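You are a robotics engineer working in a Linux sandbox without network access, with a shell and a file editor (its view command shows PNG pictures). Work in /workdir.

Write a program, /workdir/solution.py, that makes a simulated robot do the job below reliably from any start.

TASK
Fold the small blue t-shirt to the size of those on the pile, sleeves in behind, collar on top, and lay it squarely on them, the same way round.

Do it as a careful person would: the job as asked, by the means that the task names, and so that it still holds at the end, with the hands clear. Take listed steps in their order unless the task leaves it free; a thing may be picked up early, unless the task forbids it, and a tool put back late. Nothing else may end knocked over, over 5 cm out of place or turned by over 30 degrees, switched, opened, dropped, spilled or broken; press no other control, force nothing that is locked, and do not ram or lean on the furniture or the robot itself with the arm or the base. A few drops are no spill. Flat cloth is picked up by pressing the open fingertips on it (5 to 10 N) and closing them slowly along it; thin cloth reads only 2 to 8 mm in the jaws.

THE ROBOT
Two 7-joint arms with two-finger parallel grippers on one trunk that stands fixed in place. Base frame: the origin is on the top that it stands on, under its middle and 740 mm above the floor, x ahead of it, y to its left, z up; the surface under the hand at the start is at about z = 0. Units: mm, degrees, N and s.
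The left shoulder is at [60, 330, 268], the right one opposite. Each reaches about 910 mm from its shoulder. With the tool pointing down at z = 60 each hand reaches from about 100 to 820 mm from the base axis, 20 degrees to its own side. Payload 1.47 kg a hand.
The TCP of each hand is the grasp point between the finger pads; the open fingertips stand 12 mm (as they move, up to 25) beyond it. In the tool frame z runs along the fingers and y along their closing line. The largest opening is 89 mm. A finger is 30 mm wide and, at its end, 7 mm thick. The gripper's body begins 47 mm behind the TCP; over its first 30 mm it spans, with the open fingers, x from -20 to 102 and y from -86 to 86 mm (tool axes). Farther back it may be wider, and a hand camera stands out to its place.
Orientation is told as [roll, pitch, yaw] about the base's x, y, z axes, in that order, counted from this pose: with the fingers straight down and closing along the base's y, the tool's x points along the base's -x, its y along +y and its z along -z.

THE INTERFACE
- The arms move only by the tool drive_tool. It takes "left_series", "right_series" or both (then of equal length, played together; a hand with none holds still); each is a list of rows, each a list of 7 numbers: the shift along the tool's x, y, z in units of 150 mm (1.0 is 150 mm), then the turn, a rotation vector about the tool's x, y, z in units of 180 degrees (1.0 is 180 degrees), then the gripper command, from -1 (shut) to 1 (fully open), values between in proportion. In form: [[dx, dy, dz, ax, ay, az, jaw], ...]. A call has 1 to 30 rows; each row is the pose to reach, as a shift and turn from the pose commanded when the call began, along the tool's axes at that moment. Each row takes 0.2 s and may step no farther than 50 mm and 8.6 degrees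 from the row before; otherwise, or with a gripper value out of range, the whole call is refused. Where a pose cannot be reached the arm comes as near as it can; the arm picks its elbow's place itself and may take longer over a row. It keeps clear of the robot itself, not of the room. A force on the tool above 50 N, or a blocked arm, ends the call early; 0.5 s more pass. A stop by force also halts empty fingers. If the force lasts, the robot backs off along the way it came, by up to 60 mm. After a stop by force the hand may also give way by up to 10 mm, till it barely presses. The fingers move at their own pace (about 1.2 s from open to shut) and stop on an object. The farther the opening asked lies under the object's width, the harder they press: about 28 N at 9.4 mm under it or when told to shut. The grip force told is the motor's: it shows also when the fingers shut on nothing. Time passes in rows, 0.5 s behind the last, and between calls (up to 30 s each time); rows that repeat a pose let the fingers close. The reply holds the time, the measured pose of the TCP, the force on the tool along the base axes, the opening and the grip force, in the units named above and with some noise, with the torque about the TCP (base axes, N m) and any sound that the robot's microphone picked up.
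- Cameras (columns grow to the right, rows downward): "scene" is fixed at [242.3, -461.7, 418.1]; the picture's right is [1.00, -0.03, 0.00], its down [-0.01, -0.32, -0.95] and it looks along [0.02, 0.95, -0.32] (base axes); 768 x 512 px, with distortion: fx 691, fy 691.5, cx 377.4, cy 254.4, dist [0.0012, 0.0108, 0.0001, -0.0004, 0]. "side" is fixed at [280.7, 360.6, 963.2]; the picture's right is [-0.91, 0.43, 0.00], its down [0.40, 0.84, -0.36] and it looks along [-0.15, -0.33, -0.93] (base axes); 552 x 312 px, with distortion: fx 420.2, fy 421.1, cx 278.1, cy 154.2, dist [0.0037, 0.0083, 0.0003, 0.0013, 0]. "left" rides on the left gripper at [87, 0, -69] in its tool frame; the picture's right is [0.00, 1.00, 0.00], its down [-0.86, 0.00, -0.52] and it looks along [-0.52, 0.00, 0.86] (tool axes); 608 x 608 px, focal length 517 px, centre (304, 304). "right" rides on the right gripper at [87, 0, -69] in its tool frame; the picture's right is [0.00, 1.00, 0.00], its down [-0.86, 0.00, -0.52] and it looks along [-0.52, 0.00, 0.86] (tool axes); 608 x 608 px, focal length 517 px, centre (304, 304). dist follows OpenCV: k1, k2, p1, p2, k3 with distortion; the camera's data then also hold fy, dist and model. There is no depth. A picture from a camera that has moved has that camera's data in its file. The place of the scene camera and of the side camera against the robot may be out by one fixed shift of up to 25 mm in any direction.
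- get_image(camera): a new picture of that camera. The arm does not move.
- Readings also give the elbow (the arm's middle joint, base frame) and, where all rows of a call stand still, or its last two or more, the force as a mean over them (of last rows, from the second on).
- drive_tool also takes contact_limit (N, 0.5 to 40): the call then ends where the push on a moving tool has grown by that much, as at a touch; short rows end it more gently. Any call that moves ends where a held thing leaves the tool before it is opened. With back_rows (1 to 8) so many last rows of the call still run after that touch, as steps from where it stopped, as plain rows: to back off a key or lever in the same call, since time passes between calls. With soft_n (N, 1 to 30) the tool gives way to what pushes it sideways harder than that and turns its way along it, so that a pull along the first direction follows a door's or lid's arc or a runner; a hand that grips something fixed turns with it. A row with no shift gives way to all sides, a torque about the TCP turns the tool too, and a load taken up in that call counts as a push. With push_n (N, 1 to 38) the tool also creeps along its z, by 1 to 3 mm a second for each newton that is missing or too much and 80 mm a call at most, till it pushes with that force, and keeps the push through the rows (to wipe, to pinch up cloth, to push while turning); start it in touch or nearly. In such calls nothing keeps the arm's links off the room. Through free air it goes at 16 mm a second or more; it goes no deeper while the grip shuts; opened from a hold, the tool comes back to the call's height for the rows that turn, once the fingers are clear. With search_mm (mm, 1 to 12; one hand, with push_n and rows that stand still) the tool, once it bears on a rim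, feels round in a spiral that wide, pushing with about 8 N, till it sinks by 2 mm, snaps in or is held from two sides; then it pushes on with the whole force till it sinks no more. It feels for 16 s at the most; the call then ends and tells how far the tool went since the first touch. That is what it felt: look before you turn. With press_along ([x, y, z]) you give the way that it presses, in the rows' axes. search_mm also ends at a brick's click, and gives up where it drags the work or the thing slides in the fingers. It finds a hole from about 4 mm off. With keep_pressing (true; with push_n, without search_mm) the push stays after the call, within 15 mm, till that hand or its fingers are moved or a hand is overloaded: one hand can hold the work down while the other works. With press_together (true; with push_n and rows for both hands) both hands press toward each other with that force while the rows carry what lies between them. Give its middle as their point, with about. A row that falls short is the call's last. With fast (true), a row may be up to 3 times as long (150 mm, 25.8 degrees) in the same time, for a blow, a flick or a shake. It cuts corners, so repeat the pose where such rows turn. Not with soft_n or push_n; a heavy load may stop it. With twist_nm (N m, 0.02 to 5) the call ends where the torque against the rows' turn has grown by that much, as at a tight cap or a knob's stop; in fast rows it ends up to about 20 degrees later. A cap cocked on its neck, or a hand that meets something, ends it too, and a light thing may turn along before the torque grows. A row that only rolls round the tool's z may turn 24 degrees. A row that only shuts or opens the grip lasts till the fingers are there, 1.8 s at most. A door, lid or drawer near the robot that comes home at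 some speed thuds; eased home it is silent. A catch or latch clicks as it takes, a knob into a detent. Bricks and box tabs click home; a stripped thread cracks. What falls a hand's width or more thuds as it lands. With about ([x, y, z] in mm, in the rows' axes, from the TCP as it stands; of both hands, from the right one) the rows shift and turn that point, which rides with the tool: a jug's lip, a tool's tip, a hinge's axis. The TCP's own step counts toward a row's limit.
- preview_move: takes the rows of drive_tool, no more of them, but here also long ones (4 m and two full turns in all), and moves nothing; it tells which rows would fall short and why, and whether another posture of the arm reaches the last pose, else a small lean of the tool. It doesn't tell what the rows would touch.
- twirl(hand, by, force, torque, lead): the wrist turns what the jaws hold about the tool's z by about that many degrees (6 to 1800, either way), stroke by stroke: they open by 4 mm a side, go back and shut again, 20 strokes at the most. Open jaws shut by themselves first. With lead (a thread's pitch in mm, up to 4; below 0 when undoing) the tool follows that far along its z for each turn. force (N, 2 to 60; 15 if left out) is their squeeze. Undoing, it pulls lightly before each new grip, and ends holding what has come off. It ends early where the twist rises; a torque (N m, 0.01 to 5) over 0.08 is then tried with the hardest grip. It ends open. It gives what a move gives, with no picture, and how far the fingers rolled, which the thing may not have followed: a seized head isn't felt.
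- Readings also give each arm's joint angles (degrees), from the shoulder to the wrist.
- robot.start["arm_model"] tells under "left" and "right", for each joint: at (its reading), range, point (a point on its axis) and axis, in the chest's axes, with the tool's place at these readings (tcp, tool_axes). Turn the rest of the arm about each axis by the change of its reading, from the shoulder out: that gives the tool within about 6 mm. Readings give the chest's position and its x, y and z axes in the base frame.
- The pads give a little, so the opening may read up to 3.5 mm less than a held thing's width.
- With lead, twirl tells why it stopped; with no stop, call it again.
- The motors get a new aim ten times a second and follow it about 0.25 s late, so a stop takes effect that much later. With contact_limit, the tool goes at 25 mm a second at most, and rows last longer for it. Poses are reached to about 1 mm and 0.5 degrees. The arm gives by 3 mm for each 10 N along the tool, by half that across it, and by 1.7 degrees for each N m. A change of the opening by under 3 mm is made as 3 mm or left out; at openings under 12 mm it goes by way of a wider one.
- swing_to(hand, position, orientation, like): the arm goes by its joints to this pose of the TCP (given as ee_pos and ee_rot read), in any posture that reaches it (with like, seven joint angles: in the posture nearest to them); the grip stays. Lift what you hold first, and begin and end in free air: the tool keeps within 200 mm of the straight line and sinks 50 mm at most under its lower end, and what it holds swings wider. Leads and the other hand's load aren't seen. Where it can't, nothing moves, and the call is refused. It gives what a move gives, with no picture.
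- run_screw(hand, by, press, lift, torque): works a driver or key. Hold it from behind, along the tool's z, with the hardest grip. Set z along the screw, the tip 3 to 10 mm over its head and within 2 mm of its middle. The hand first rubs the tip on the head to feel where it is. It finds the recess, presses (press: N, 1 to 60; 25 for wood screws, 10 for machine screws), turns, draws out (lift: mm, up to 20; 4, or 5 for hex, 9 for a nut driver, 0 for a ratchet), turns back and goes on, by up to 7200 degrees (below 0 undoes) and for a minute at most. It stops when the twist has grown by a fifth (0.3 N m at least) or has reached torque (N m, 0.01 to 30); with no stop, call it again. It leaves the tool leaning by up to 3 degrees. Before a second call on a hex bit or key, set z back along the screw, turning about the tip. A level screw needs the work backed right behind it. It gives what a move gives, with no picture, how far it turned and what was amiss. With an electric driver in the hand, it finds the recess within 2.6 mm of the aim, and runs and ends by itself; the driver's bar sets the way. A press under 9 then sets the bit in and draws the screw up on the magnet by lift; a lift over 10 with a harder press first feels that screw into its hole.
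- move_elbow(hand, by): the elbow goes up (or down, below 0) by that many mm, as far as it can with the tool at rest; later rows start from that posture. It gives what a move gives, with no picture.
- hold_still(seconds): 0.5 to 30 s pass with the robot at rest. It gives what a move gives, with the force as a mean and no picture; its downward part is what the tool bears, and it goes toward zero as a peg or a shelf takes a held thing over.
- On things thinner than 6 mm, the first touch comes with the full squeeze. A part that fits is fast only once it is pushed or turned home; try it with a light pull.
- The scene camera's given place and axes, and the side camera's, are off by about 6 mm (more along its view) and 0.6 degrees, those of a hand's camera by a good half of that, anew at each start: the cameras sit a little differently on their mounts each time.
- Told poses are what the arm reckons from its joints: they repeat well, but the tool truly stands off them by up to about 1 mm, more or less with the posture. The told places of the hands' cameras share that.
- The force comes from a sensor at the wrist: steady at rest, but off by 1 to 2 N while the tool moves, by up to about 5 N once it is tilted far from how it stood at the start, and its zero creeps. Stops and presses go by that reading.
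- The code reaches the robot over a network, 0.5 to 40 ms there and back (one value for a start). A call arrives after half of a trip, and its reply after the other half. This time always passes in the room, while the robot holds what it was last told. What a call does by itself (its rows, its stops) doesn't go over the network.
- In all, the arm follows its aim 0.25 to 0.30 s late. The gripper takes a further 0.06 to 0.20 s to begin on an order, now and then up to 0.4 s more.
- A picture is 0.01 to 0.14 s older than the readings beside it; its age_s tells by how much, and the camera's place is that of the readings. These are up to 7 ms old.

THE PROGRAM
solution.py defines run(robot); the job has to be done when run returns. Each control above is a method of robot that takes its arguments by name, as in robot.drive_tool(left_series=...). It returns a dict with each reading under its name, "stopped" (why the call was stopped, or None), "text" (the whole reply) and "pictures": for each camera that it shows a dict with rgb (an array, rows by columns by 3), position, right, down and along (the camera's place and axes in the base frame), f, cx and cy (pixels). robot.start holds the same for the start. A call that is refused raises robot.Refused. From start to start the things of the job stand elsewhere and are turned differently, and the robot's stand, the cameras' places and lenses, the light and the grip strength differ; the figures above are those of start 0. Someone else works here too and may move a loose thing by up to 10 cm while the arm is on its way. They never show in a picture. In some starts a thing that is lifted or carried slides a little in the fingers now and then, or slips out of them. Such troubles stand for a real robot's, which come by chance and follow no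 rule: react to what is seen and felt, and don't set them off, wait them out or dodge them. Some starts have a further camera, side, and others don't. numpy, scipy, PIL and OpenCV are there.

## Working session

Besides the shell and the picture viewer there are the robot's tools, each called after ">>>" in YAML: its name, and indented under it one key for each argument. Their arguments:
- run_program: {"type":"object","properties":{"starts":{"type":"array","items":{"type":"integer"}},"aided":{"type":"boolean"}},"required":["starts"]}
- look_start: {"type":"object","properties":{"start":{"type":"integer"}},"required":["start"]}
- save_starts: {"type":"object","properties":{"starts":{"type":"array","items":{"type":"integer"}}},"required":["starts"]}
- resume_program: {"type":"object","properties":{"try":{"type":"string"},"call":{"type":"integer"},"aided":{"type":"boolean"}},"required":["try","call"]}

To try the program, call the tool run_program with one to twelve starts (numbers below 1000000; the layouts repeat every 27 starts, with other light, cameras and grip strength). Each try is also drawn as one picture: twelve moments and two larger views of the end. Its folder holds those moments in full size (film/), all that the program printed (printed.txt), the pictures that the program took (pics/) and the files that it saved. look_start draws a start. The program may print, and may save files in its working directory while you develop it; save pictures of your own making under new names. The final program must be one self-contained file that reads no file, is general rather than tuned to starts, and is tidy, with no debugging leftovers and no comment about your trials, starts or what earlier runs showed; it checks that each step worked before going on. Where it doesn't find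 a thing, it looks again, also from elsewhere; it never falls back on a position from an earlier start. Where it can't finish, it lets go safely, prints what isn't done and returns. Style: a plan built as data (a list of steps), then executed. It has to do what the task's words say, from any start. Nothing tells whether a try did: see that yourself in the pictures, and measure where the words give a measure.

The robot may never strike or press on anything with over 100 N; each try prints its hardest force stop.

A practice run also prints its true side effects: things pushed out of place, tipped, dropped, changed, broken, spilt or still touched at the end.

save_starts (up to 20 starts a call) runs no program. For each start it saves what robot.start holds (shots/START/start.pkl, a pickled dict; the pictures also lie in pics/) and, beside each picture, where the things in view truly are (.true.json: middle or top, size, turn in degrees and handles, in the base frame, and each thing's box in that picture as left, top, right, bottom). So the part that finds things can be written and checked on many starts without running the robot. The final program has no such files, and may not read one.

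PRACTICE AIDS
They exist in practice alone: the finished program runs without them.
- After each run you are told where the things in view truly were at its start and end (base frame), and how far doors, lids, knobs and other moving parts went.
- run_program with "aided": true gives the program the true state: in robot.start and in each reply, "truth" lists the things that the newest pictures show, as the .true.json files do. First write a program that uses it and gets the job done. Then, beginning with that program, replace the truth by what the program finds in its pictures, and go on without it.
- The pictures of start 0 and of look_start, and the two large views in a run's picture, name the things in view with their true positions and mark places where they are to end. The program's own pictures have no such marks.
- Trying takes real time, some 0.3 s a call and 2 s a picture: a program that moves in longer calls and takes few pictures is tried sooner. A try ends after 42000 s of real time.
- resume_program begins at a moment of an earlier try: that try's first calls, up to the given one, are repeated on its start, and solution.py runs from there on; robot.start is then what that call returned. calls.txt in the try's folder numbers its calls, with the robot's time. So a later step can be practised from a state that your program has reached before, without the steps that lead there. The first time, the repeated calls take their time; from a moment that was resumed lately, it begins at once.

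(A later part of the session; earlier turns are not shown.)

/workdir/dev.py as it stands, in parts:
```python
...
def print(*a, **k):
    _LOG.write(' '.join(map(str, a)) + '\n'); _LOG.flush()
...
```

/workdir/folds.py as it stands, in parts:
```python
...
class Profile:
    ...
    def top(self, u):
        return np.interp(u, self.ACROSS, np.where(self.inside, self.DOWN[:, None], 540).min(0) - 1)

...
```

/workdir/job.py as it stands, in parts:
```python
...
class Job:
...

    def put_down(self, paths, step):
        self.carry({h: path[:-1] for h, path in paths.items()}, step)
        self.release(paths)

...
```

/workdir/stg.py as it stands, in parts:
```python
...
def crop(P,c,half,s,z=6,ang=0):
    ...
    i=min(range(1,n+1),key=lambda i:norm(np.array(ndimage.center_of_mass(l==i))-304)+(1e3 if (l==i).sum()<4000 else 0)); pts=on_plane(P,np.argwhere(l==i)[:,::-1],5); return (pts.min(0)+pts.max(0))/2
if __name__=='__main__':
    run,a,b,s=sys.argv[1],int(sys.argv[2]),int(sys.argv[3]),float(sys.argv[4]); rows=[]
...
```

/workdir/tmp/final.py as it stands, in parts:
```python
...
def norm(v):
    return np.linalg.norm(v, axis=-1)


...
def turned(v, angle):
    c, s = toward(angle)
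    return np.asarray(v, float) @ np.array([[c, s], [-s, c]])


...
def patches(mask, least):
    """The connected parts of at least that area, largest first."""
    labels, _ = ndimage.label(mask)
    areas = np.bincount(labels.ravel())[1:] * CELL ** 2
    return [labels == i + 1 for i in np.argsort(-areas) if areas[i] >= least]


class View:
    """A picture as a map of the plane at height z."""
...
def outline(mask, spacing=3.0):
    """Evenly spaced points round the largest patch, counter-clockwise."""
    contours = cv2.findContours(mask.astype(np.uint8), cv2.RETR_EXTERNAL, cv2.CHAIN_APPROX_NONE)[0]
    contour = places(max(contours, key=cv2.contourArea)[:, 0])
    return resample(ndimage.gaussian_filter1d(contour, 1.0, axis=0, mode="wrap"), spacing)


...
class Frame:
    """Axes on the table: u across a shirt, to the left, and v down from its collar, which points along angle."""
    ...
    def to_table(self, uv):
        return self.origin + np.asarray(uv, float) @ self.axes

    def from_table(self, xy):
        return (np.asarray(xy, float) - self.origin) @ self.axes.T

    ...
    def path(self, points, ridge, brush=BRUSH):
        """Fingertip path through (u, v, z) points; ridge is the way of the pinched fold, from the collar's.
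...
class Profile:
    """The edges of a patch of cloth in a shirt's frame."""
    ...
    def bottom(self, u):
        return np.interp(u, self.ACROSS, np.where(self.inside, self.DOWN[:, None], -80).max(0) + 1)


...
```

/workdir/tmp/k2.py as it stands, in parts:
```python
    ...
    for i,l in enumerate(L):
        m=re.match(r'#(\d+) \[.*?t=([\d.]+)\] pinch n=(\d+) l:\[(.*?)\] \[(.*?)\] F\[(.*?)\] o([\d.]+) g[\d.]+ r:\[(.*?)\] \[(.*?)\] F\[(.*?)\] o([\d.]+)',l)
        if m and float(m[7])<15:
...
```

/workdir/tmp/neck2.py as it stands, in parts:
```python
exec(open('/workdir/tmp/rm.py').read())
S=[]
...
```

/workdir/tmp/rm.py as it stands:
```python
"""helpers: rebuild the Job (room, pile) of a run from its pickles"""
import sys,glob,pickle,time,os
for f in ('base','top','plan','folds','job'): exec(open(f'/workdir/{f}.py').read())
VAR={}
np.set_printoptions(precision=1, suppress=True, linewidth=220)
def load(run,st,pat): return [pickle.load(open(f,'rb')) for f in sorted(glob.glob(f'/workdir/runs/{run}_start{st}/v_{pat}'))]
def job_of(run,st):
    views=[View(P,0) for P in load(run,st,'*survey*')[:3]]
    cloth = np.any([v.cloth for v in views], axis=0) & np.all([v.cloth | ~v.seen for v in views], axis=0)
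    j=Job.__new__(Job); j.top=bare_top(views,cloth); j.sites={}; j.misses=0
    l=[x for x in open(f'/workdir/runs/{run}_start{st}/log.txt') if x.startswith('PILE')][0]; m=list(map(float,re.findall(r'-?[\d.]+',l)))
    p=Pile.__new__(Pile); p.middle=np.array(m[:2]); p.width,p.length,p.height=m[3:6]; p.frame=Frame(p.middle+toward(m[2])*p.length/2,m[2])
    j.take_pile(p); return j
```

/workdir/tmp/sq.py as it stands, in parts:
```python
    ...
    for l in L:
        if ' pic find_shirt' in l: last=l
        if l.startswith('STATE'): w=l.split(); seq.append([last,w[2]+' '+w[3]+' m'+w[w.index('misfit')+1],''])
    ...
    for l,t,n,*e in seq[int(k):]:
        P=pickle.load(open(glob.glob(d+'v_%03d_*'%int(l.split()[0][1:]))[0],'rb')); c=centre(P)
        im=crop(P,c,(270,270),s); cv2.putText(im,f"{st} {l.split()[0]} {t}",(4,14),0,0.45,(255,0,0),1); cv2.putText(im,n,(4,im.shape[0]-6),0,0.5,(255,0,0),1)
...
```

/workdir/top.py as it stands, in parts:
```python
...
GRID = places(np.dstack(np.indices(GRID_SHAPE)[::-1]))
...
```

View /workdir/tmp/s.png

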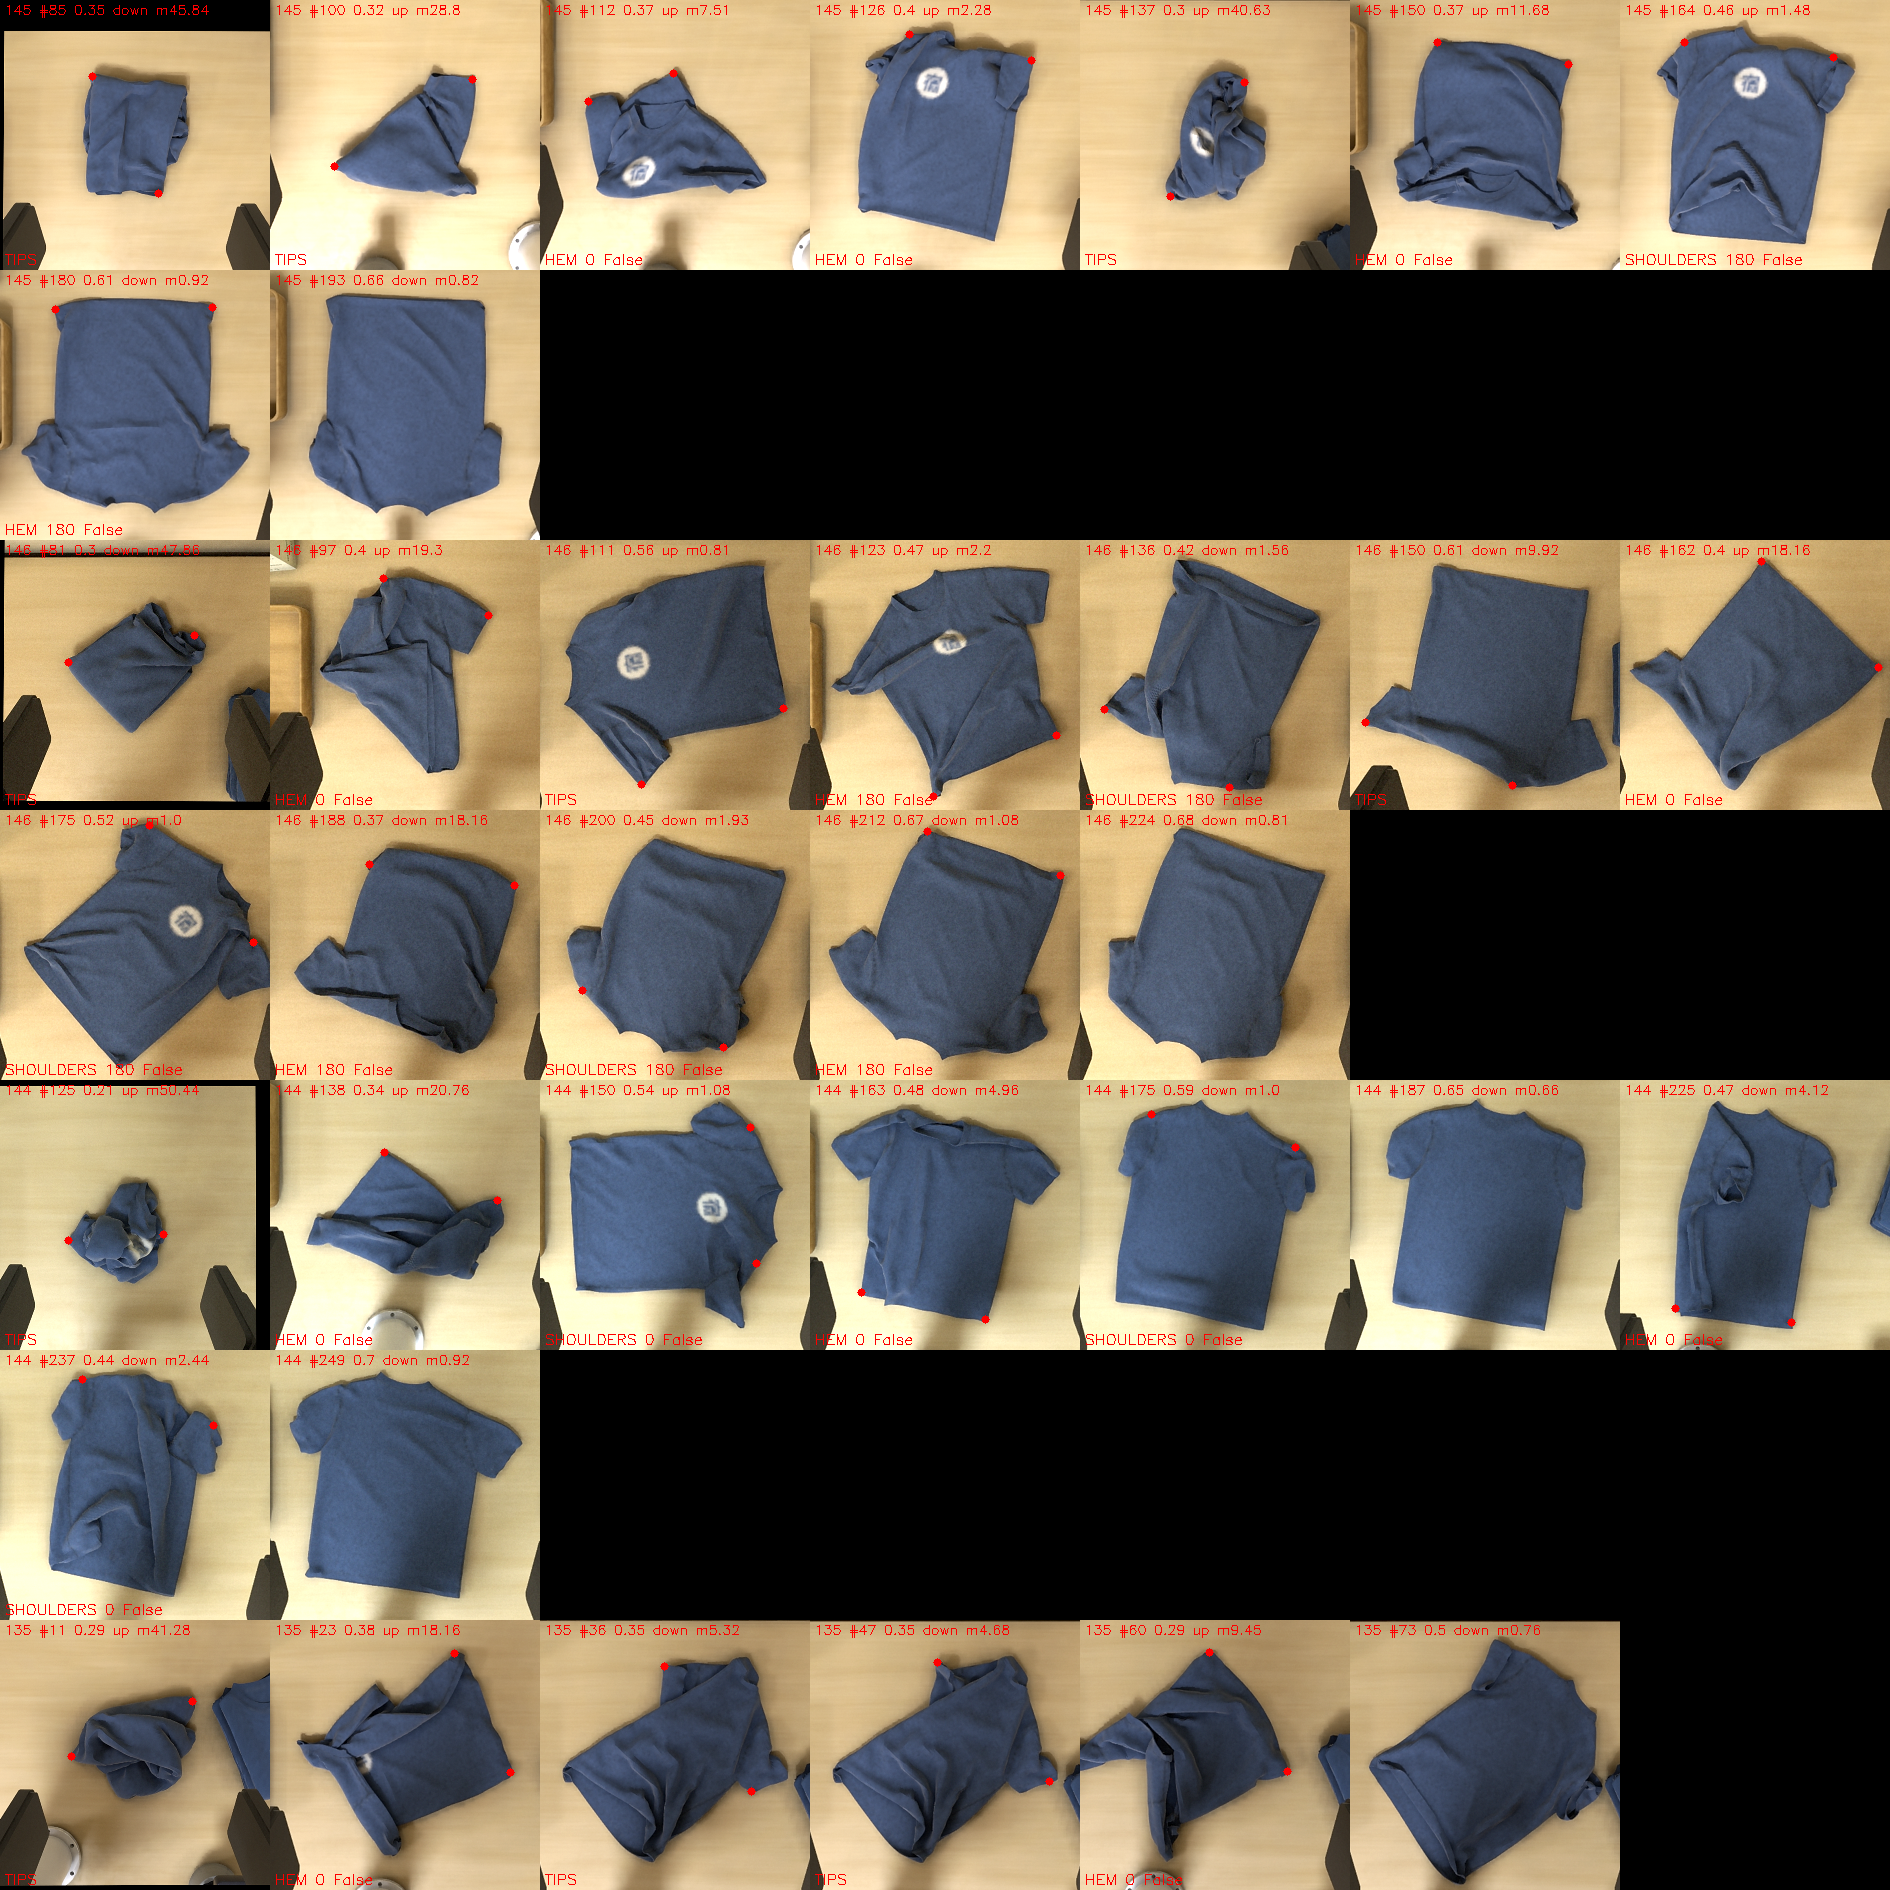

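```bash
cd /workdir && cat > tmp/tab.py <<'EOF'
import sys,re,glob,numpy as np
num=lambda s:list(map(float,re.findall(r'-?\d+\.?\d*',s)))
for run in sys.argv[1:]:
  for d in sorted(glob.glob(f'/workdir/runs/{run}_start*/')):
    L=open(d+'log.txt').read().split('\n'); st=d.split('start')[1][:-1]; step=''; R={}
    for l in L:
        if l.startswith('STEP'): step=l[5:]
        if l.startswith('STEP draw the sleeves'): R={'sides':[],'n':[]}
        if l.startswith('FRAME'):
            fr=num(l)
            if step.startswith('fold the hem') and 'pre' not in R: R['pre']=fr
            if step.startswith('fold one') and 'open' not in R: R['open']=fr
            if step.startswith('fold the other') and 'mid' not in R: R['mid']=fr
        if l.startswith('SIDE'):
            s=num(l)
            if not R['sides'] or R['sides'][-1][0]!=s[0]: R['sides'].append(s)
        if l.startswith('FIT') and step.startswith(('fold one','fold the other')): R['n'].append(str(l.count(':')))
        if l.startswith('PACKET'): R.setdefault('p0',num(l)); R['p']=num(l); R.setdefault('a0',fr[2])
        if l.startswith('WAY'): R['way']=l[4:]
        if (l.startswith('OFF') or 'out of shape' in l and l[0]=='S') and 'pre' in R and 'done' not in R:
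            R['done']=1; p=R['pre']; Lc,Rc=np.array(p[3:11]),np.array(p[11:19]); m=R['mid']; f=int(R['sides'][0][0]); mm=np.array(m[3:11] if f>0 else m[11:19])
            print(run,st,'first',f,''.join(R['n']),'ang',round(p[2]),'cuffs',[s[2:4] for s in R['sides']],'1st',mm[1:4].mean().round(),'L',Lc[1:4].mean().round(),Lc[4:7].mean().round(),'R',Rc[1:4].mean().round(),Rc[4:7].mean().round(),'rot',round((R['a0']-p[2]+180)%360-180),'P',R['p0'][:2],R['p'][:2],R.get('way'),l[:18])
EOF
python3 tmp/tab.py 020 021
```

```text
020 110 first 1 22 ang -13 cuffs [[193.0, 86.0], [233.0, 138.0]] 1st 82.0 L 82.0 74.0 R 88.0 92.0 rot 3 P [172.0, 221.0] [170.0, 217.0] 125 (0, 0) -17 OFF 8 -55
020 112 first 1 22 ang -13 cuffs [[179.0, 94.0], [181.0, 92.0]] 1st 104.0 L 89.0 83.0 R 88.0 88.0 rot 0 P [182.0, 219.0] [178.0, 213.0] 45 (0, 0) 1 OFF -1 -21
020 113 first 1 1121 ang -17 cuffs [[215.0, 114.0], [235.0, 124.0]] 1st 85.0 L 74.0 62.0 R 97.0 101.0 rot 5 P [176.0, 219.0] [176.0, 229.0] 0 (0, 0) 2 OFF 24 -15
020 117 first 1 222 ang 35 cuffs [[221.0, 110.0], [221.0, 148.0]] 1st 87.0 L 90.0 76.0 R 91.0 92.0 rot -2 P [188.0, 225.0] [188.0, 219.0] 0 (0, 0) 5 OFF 17 6
020 118 first 1 22 ang -8 cuffs [[213.0, 112.0], [217.0, 144.0]] 1st 89.0 L 84.0 74.0 R 84.0 82.0 rot -4 P [174.0, 211.0] [172.0, 217.0] 85 (0, 0) -2 OFF 17 -95
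020 119 first 1 112 ang -45 cuffs [[203.0, 82.0], [229.0, 134.0]] 1st 83.0 L 74.0 62.0 R 86.0 93.0 rot -11 P [166.0, 211.0] [166.0, 223.0] 0 (0, 0) 5 OFF 17 -28
020 121 first 1 222 ang 38 cuffs [[189.0, 130.0], [183.0, 170.0]] 1st 101.0 L 98.0 91.0 R 103.0 102.0 rot 2 P [202.0, 219.0] [202.0, 219.0] 0 (0, 0) 5 OFF -1 6
020 128 first 1 22 ang -15 cuffs [[233.0, 120.0], [229.0, 130.0]] 1st 87.0 L 85.0 76.0 R 86.0 84.0 rot 10 P [178.0, 211.0] [180.0, 209.0] 0 (0, 0) 5 OFF 13 -10
020 133 first 1 22 ang -1 cuffs [[227.0, 120.0], [227.0, 132.0]] 1st 106.0 L 112.0 98.0 R 80.0 72.0 rot 3 P [198.0, 223.0] [198.0, 225.0] 0 (20, 0) 2 OFF 21 4
021 135 first -1 211 ang -54 cuffs [[215.0, 126.0], [199.0, 90.0]] 1st 99.0 L 93.0 92.0 R 105.0 110.0 rot 2 P [200.0, 211.0] [196.0, 217.0] 0 (0, 0) 5 OFF [  3.9 -12.1]
021 136 first -1 22 ang 11 cuffs [[231.0, 128.0], [235.0, 124.0]] 1st 92.0 L 88.0 84.0 R 100.0 99.0 rot 1 P [186.0, 219.0] [182.0, 215.0] 0 (0, 0) 5 OFF [-14.5  -7.2]
021 137 first 1 22 ang -19 cuffs [[229.0, 122.0], [221.0, 146.0]] 1st 75.0 L 72.0 65.0 R 102.0 101.0 rot 4 P [176.0, 219.0] [178.0, 219.0] 125 (0, 0) -14 OFF [ -8.4 -85.6]
021 138 first 1 22 ang 5 cuffs [[235.0, 122.0], [213.0, 148.0]] 1st 76.0 L 73.0 75.0 R 83.0 84.0 rot 2 P [162.0, 223.0] [168.0, 221.0] 0 (0, 0) 5 OFF [ -1.9 -11.3]
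021 139 first 1 22 ang -14 cuffs [[217.0, 106.0], [221.0, 142.0]] 1st 81.0 L 79.0 68.0 R 96.0 102.0 rot 1 P [178.0, 213.0] [182.0, 221.0] 20 (0, 0) 2 OFF [-11.2 -28.7]
021 140 first 1 112 ang -25 cuffs [[225.0, 130.0], [227.0, 130.0]] 1st 85.0 L 82.0 74.0 R 95.0 94.0 rot 5 P [184.0, 217.0] [186.0, 215.0] 0 (0, 0) 4 OFF [3.5 3. ]
021 141 first 1 211 ang 8 cuffs [[203.0, 98.0], [227.0, 140.0]] 1st 78.0 L 83.0 53.0 R 81.0 94.0 rot -6 P [162.0, 203.0] [162.0, 215.0] 0 (0, 0) 5 OFF [ 14.5 -10.4]
021 142 first 1 22 ang -13 cuffs [[217.0, 106.0], [223.0, 136.0]] 1st 79.0 L 72.0 65.0 R 100.0 96.0 rot 1 P [178.0, 221.0] [180.0, 221.0] 0 (0, 0) 5 OFF [-2.8 14.1]
021 143 first 1 22 ang 20 cuffs [[219.0, 124.0], [233.0, 126.0]] 1st 77.0 L 87.0 87.0 R 82.0 78.0 rot 1 P [180.0, 225.0] [174.0, 237.0] 0 (0, 0) 5 OFF [22.4  4.8]
021 144 first 1 112 ang -11 cuffs [[223.0, 112.0], [217.0, 134.0]] 1st 84.0 L 79.0 70.0 R 92.0 96.0 rot -3 P [166.0, 235.0] [168.0, 233.0] 0 (0, 0) 5 OFF [ 0.8 42.2]
021 144 first 1 11211 ang -2 cuffs [[225.0, 106.0], [229.0, 120.0]] 1st 81.0 L 84.0 81.0 R 82.0 74.0 rot 4 P [164.0, 229.0] [162.0, 231.0] 0 (0, 0) 5 OFF [ 2.4 19.4]
021 145 first 1 22 ang -3 cuffs [[195.0, 140.0], [217.0, 136.0]] 1st 94.0 L 99.0 87.0 R 94.0 86.0 rot 10 P [198.0, 237.0] [200.0, 225.0] None SETBACK turn the f
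021 145 first 1 22 ang -179 cuffs [[197.0, 82.0], [203.0, 114.0]] 1st 82.0 L 88.0 95.0 R 86.0 84.0 rot -4 P [196.0, 225.0] [196.0, 225.0] 45 (20, 0) -2 OFF [-36.2 -74.2]
021 146 first -1 211 ang -50 cuffs [[217.0, 114.0], [197.0, 88.0]] 1st 70.0 L 92.0 88.0 R 84.0 86.0 rot -1 P [178.0, 217.0] [178.0, 217.0] None SETBACK fold the h
021 146 first 1 2111 ang 159 cuffs [[189.0, 80.0], [189.0, 106.0]] 1st 76.0 L 79.0 69.0 R 92.0 97.0 rot 16 P [180.0, 207.0] [180.0, 207.0] 0 (0, 0) 5 OFF [-39.9 -33. ]
```

```bash
cd /workdir && rm -f tmp/s.png; python3 tmp/fs.py 021 0.5 7 135 136 137 138 139 140 141
```

```text
(no output)
```

View /workdir/tmp/s.png

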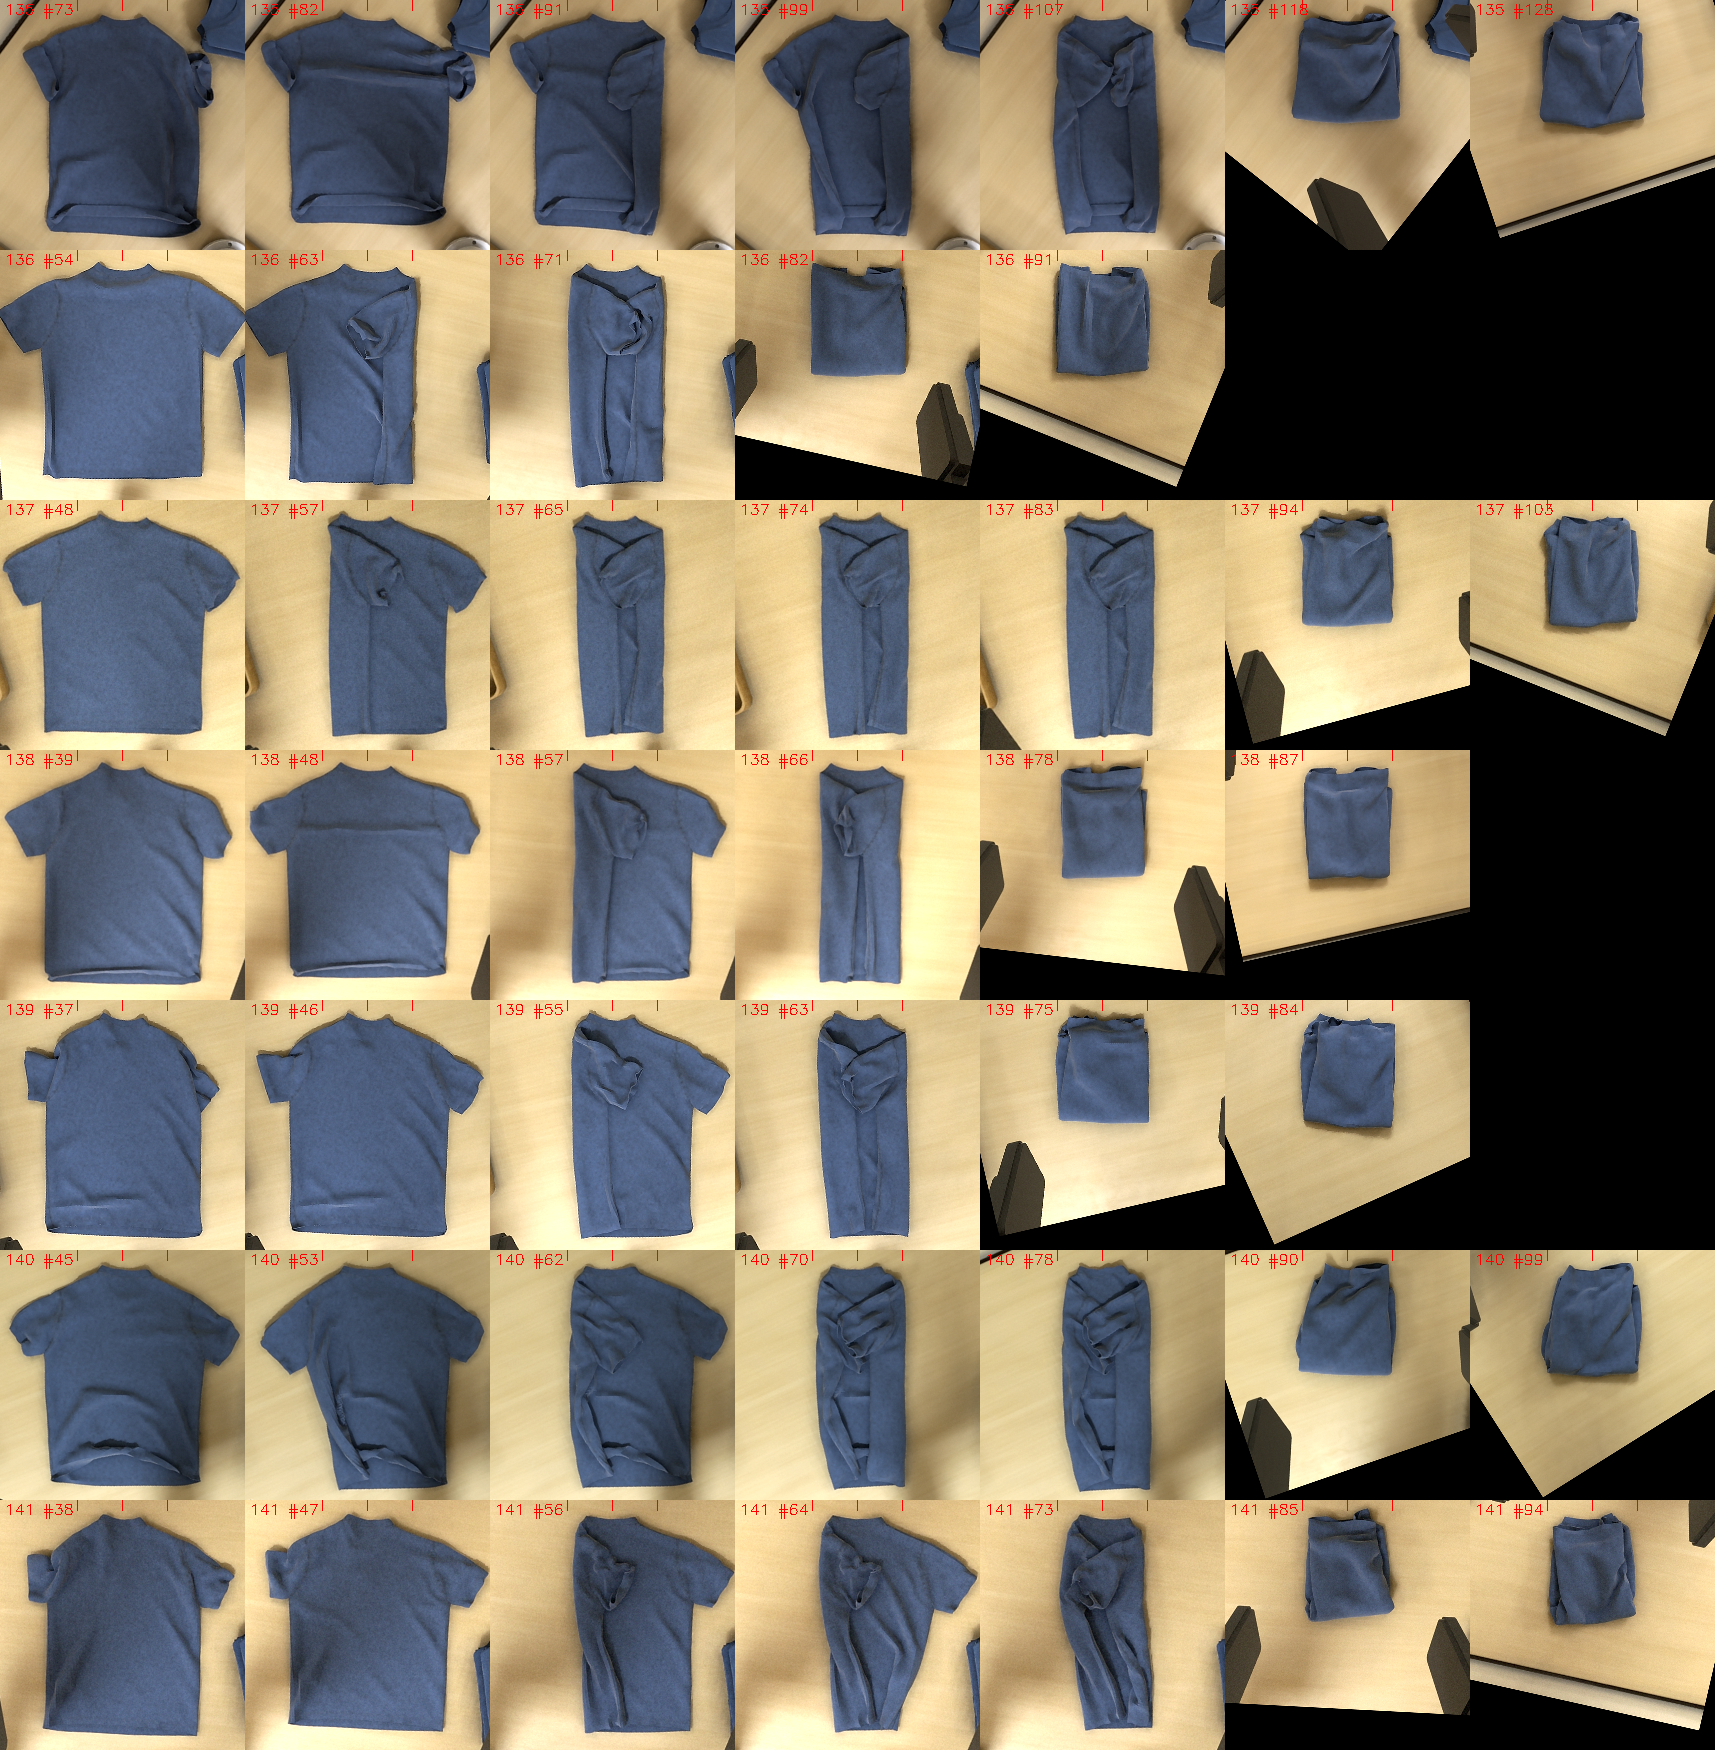

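```bash
cd /workdir && cat > tmp/pk.py <<'EOF'
"""packets of the runs: picture, frame before, frame logged"""
import sys,glob,pickle; sys.path.insert(0,'/workdir')
exec(open('/workdir/tmp/rm.py').read())
from stg import crop
num=lambda s:list(map(float,re.findall(r'-?\d+\.?\d*',s)))
def packets(runs):
  for run in runs:
    for d in sorted(glob.glob(f'/workdir/runs/{run}_start*/')):
        st=d.split('start')[1][:-1]; prev=None; seen=set(); fr=None; turn=None
        for l in open(d+'log.txt'):
            if ' pic find_shirt' in l: pic=int(l.split()[0][1:])
            if l.startswith('TURN'): turn=num(l)
            if l.startswith('FRAME'): prev,fr=fr,num(l); fpic,ppic=pic,locals().get('fpic')
            if l.startswith('PACKET'):
                if pic not in seen:
                    seen.add(pic); before=turn or prev
                    P=pickle.load(open(glob.glob(d+'v_%03d_*'%pic)[0],'rb'))
                    B=None if turn else pickle.load(open(glob.glob(d+'v_%03d_*'%ppic)[0],'rb'))
                    yield f'{st}#{pic}',P,Frame(before[:2],before[2]),Frame(fr[:2],fr[2]),num(l),B
                turn=None
def draw(im,c,ang,s,pts,col,half=160):
    d=turned(np.array(pts)-c,-ang); cv2.polylines(im,[np.c_[(half-d[:,1])*s,(half-d[:,0])*s].round().astype(np.int32)],True,col,1)
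if __name__=='__main__':
    ims=[]; s=0.8
    for n,P,a,b,p,B in packets(sys.argv[2:]):
        if (B is None)!=(sys.argv[1]=='turn'): continue
        c=a.to_table((0,110)); im=crop(P,c,(160,160),s,12,a.angle)
        if B is not None:
            v=View(B,5); draw(im,c,a.angle,s,outline(min(patches(v.cloth,9000),key=lambda q:norm(GRID[q]-c).min())),(0,200,0))
        draw(im,c,a.angle,s,b.to_table([(-p[0]/2,0),(p[0]/2,0),(p[0]/2,p[1]),(-p[0]/2,p[1])]),(255,0,0))
        cv2.putText(im,n+f' ov{p[3]:.0f} f{p[2]}',(4,14),0,0.5,(255,0,0),1); ims.append(im)
    while len(ims)%7: ims.append(ims[0]*0)
    cv2.imwrite('/workdir/tmp/s.png',np.vstack([np.hstack(ims[i:i+7]) for i in range(0,len(ims),7)])[...,::-1])
EOF
rm -f tmp/s.png; python3 tmp/pk.py hem 020 021
```

```text
(no output)
```

View /workdir/tmp/s.png

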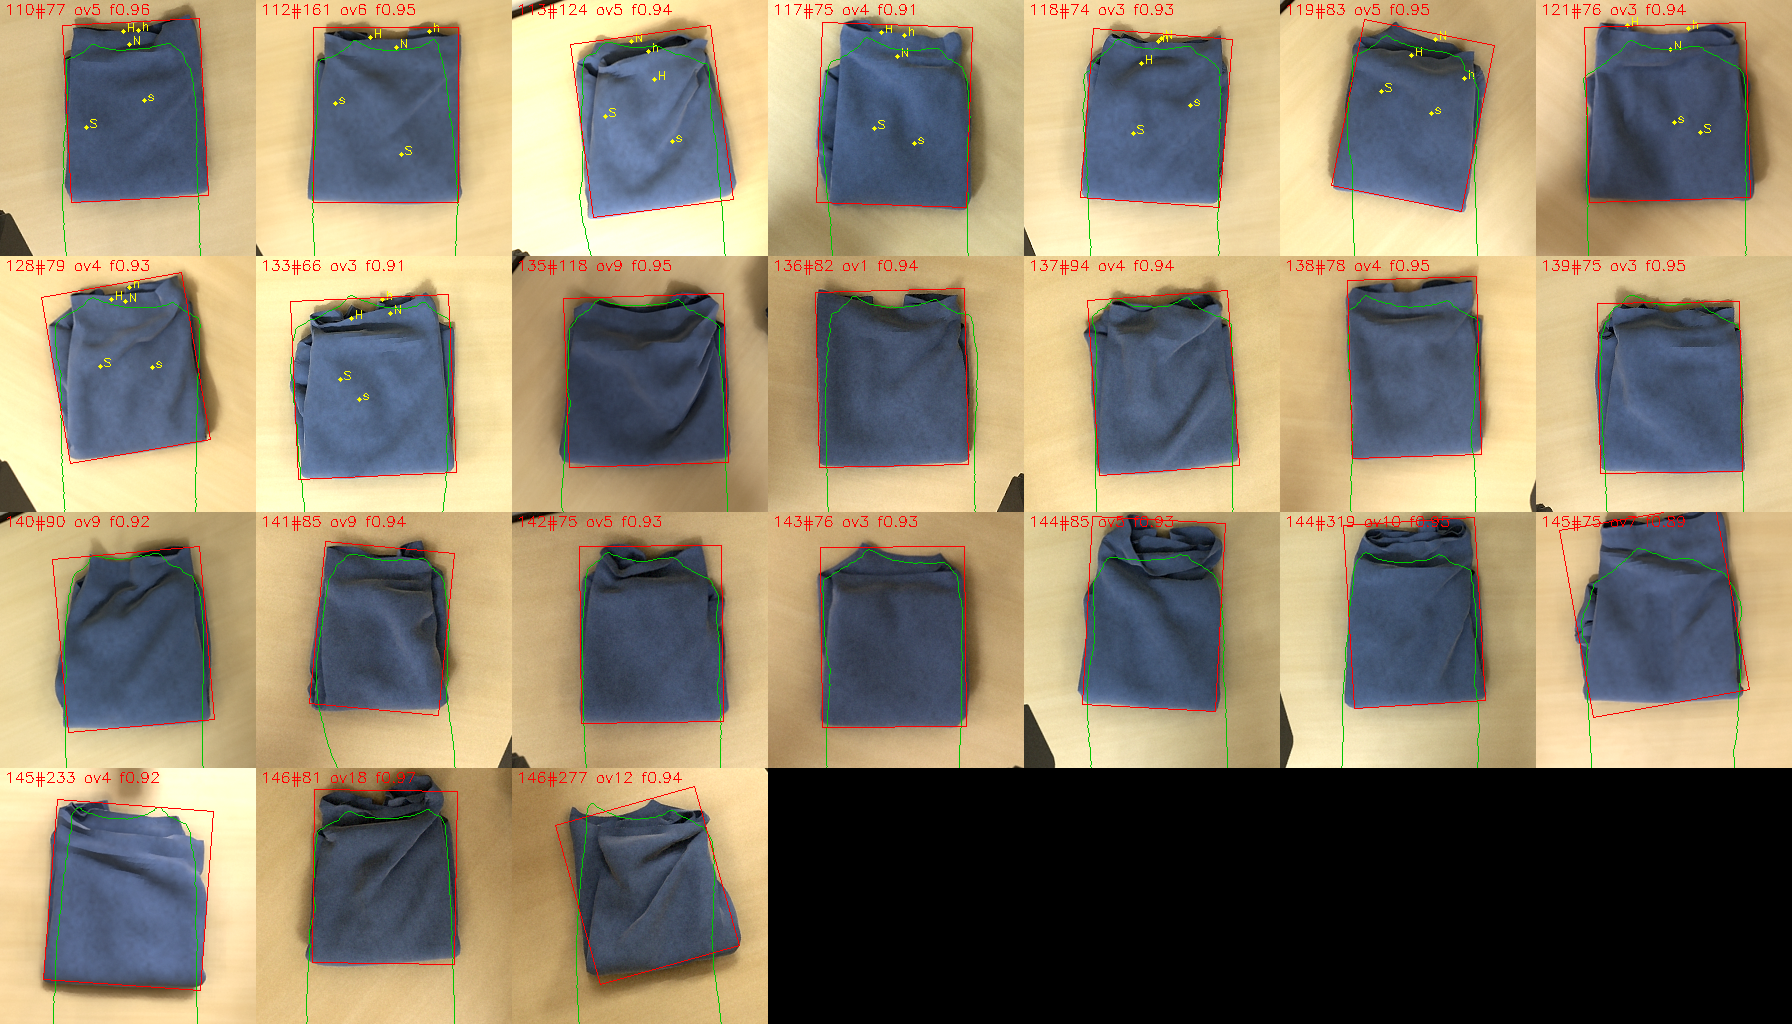

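```bash
cd /workdir && cat > tmp/hm.py <<'EOF'
exec(open('/workdir/tmp/pk.py').read().split("if __name__")[0])
for n,P,a,b,p,B in packets(sys.argv[1:]):
    if B is None: continue
    st,pic=n.split('#'); d=glob.glob(f'/workdir/runs/02*_start{st}/')[0]; L=open(d+'log.txt').read().split('\n')
    i=[k for k,l in enumerate(L) if l.startswith(f'#{pic} pic')][0]; j=max(k for k in range(i) if L[k].startswith('FRAME'))
    g=[l for l in L[j:i] if ' gather ' in l][-1]; c=[l for l in L[j:i] if ' put_down ' in l][-1]; fit=[l for l in L[j:i] if l.startswith('FIT')][-1]
    v=View(P,12); patch=min(patches(v.cloth,6000),key=lambda q:norm(GRID[q]-a.to_table((0,110))).min()); pr=Profile(patch,a); u=np.arange(-50,51,10)
    f=num(fit); fr=num(L[j]); gp=[a.from_table(num(x)[:2]) for x in re.findall(r'[lr]:\[(.*?)\]',g)]; cp=[np.r_[a.from_table(num(x)[:2]),num(x)[2]] for x in re.findall(r'[lr]:\[(.*?)\]',c)]
    print(f'{n:9s} fold {np.median(pr.bottom(u)):.0f} top {np.median(pr.top(u)):4.0f} hem {np.median(fr[-9:]):.0f} o',re.findall(r' o([\d.]+)',g),re.findall(r' o([\d.]+)',c),'grip v',[round(x[1]) for x in gp],'end',[(round(x[1]),round(x[2])) for x in cp],'lean',[(f[k+4],f[k+5]) for k in (2,9,16,23)],'again' if any(l.startswith('AGAIN') for l in L[j:i]) else '',len([l for l in L[j:i] if l.startswith('MISS')]))
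EOF
python3 tmp/hm.py 020 021 | sort -k3 -n
```

```text
145#75    fold 187 top  -41 hem 435 o ['5.6', '3.6'] ['4.8', '3.2'] grip v [426, 428] end [(21, 47), (21, 47)] lean [(0.0, -8.0), (10.0, -8.0), (0.0, 2.0), (0.0, 8.0)]  0
144#319   fold 191 top  -29 hem 431 o ['4.8', '4.8'] ['4.5', '4.8'] grip v [427, 422] end [(6, 49), (12, 52)] lean [(-1.0, -38.0), (0.0, -8.0), (0.0, 8.0), (37.0, 29.0)]  0
128#79    fold 195 top  -11 hem 433 o ['3.0', '3.4'] ['3.0', '3.4'] grip v [427, 426] end [(26, 45), (29, 51)] lean [(1.0, 2.0), (0.0, 0.0), (0.0, 0.0), (10.0, 0.0)]  0
141#85    fold 195 top   -1 hem 425 o ['1.9', '3.2'] ['1.9', '3.2'] grip v [422, 415] end [(16, 48), (16, 49)] lean [(1.0, -4.0), (1.0, -8.0), (-1.0, 8.0), (-1.0, 8.0)]  0
144#85    fold 195 top  -31 hem 433 o ['4.8'] ['4.5', '4.0'] grip v [430] end [(8, 49), (7, 48)] lean [(-6.0, -31.0), (-2.0, -8.0), (2.0, 8.0), (12.0, 25.0)] again 0
146#81    fold 195 top  -17 hem 427 o ['2.7', '4.7'] ['2.7', '4.7'] grip v [426, 420] end [(17, 49), (18, 50)] lean [(-6.0, -5.0), (4.0, -22.0), (26.0, 22.0), (11.0, 14.0)]  0
110#77    fold 199 top  -13 hem 435 o ['2.7', '3.5'] ['2.7', '3.1'] grip v [431, 425] end [(15, 47), (16, 46)] lean [(-1.0, -3.0), (5.0, -9.0), (0.0, -2.0), (0.0, 0.0)]  0
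121#76    fold 199 top  -11 hem 435 o ['3.7', '3.1'] ['3.1', '2.8'] grip v [430, 428] end [(14, 49), (27, 55)] lean [(0.0, 0.0), (27.0, 15.0), (-11.0, 15.0), (-5.0, 9.0)]  0
118#74    fold 201 top    1 hem 431 o ['1.6', '2.3'] ['1.6', '2.3'] grip v [428, 426] end [(10, 47), (14, 48)] lean [(-1.0, -6.0), (0.0, 0.0), (0.0, -4.0), (10.0, 0.0)]  0
119#83    fold 201 top   -5 hem 425 o ['2.3', '1.6'] ['2.3', '1.6'] grip v [419, 423] end [(18, 48), (14, 52)] lean [(-4.0, -4.0), (10.0, -17.0), (19.0, 19.0), (10.0, 17.0)]  0
138#78    fold 201 top  -15 hem 433 o ['4.4', '3.6'] ['4.0', '3.6'] grip v [423, 427] end [(25, 47), (25, 49)] lean [(0.0, -3.0), (1.0, -8.0), (-1.0, 8.0), (9.0, 8.0)]  0
146#277   fold 201 top    1 hem 415 o ['3.1', '2.0'] ['3.1', '2.0'] grip v [401, 423] end [(15, 48), (13, 47)] lean [(-3.0, -7.0), (-13.0, -25.0), (12.0, 30.0), (3.0, 7.0)]  0
112#161   fold 203 top   -9 hem 429 o ['3.6', '3.2'] ['3.6', '2.8'] grip v [424, 425] end [(16, 46), (20, 51)] lean [(0.0, -1.0), (0.0, 0.0), (0.0, 0.0), (10.0, 0.0)]  0
117#75    fold 205 top   -9 hem 441 o ['2.4', '3.6'] ['2.4', '3.1'] grip v [434, 435] end [(10, 50), (26, 55)] lean [(2.0, -3.0), (37.0, 21.0), (-12.0, 17.0), (0.0, 0.0)]  0
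135#118   fold 211 top   13 hem 433 o ['2.3', '2.7'] ['2.3', '2.7'] grip v [425, 428] end [(25, 48), (21, 49)] lean [(-14.0, -10.0), (11.0, -15.0), (1.0, 1.0), (11.0, 13.0)]  0
136#82    fold 213 top    1 hem 435 o ['2.5', '2.8'] ['2.5', '2.8'] grip v [434, 425] end [(22, 50), (21, 49)] lean [(2.0, -8.0), (2.0, -8.0), (0.0, -1.0), (-2.0, 8.0)]  0
142#75    fold 213 top   -1 hem 441 o ['2.0', '4.0'] ['2.0', '4.0'] grip v [433, 435] end [(23, 53), (19, 46)] lean [(1.0, 3.0), (29.0, -8.0), (2.0, 8.0), (12.0, 8.0)]  0
113#124   fold 215 top    3 hem 439 o ['1.6', '2.4'] ['1.6', '2.4'] grip v [440, 432] end [(22, 48), (26, 49)] lean [(-10.0, -28.0), (20.0, 0.0), (0.0, 1.0), (22.0, 37.0)]  0
143#76    fold 217 top    3 hem 435 o ['1.9'] ['1.9', '1.6'] grip v [426] end [(21, 48), (21, 51)] lean [(2.0, -3.0), (3.0, -7.0), (-3.0, 7.0), (7.0, 7.0)] again 0
140#90    fold 219 top    7 hem 447 o ['1.6', '2.8'] ['1.6', '2.8'] grip v [445, 438] end [(21, 50), (20, 48)] lean [(-10.0, -23.0), (14.0, -17.0), (5.0, 11.0), (13.0, 25.0)]  0
137#94    fold 221 top    9 hem 439 o ['2.3', '3.1'] ['2.3', '2.9'] grip v [438, 430] end [(17, 50), (18, 54)] lean [(-5.0, -13.0), (-3.0, -28.0), (3.0, 10.0), (3.0, 8.0)]  0
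139#75    fold 221 top   15 hem 439 o ['2.2', '2.2'] ['2.2', '2.2'] grip v [436, 434] end [(20, 50), (20, 47)] lean [(-2.0, -8.0), (-2.0, -8.0), (1.0, 1.0), (2.0, 8.0)]  0
145#233   fold 221 top    7 hem 433 o ['4.4'] ['1.6', '4.4'] grip v [431] end [(17, 48), (21, 50)] lean [(0.0, -8.0), (-9.0, -3.0), (0.0, 8.0), (-5.0, -1.0)] again 0
133#66    fold 223 top    7 hem 441 o ['2.0', '3.2'] ['2.0', '3.2'] grip v [431, 438] end [(22, 46), (27, 52)] lean [(0.0, -4.0), (10.0, 0.0), (0.0, -3.0), (0.0, 0.0)]  0
```

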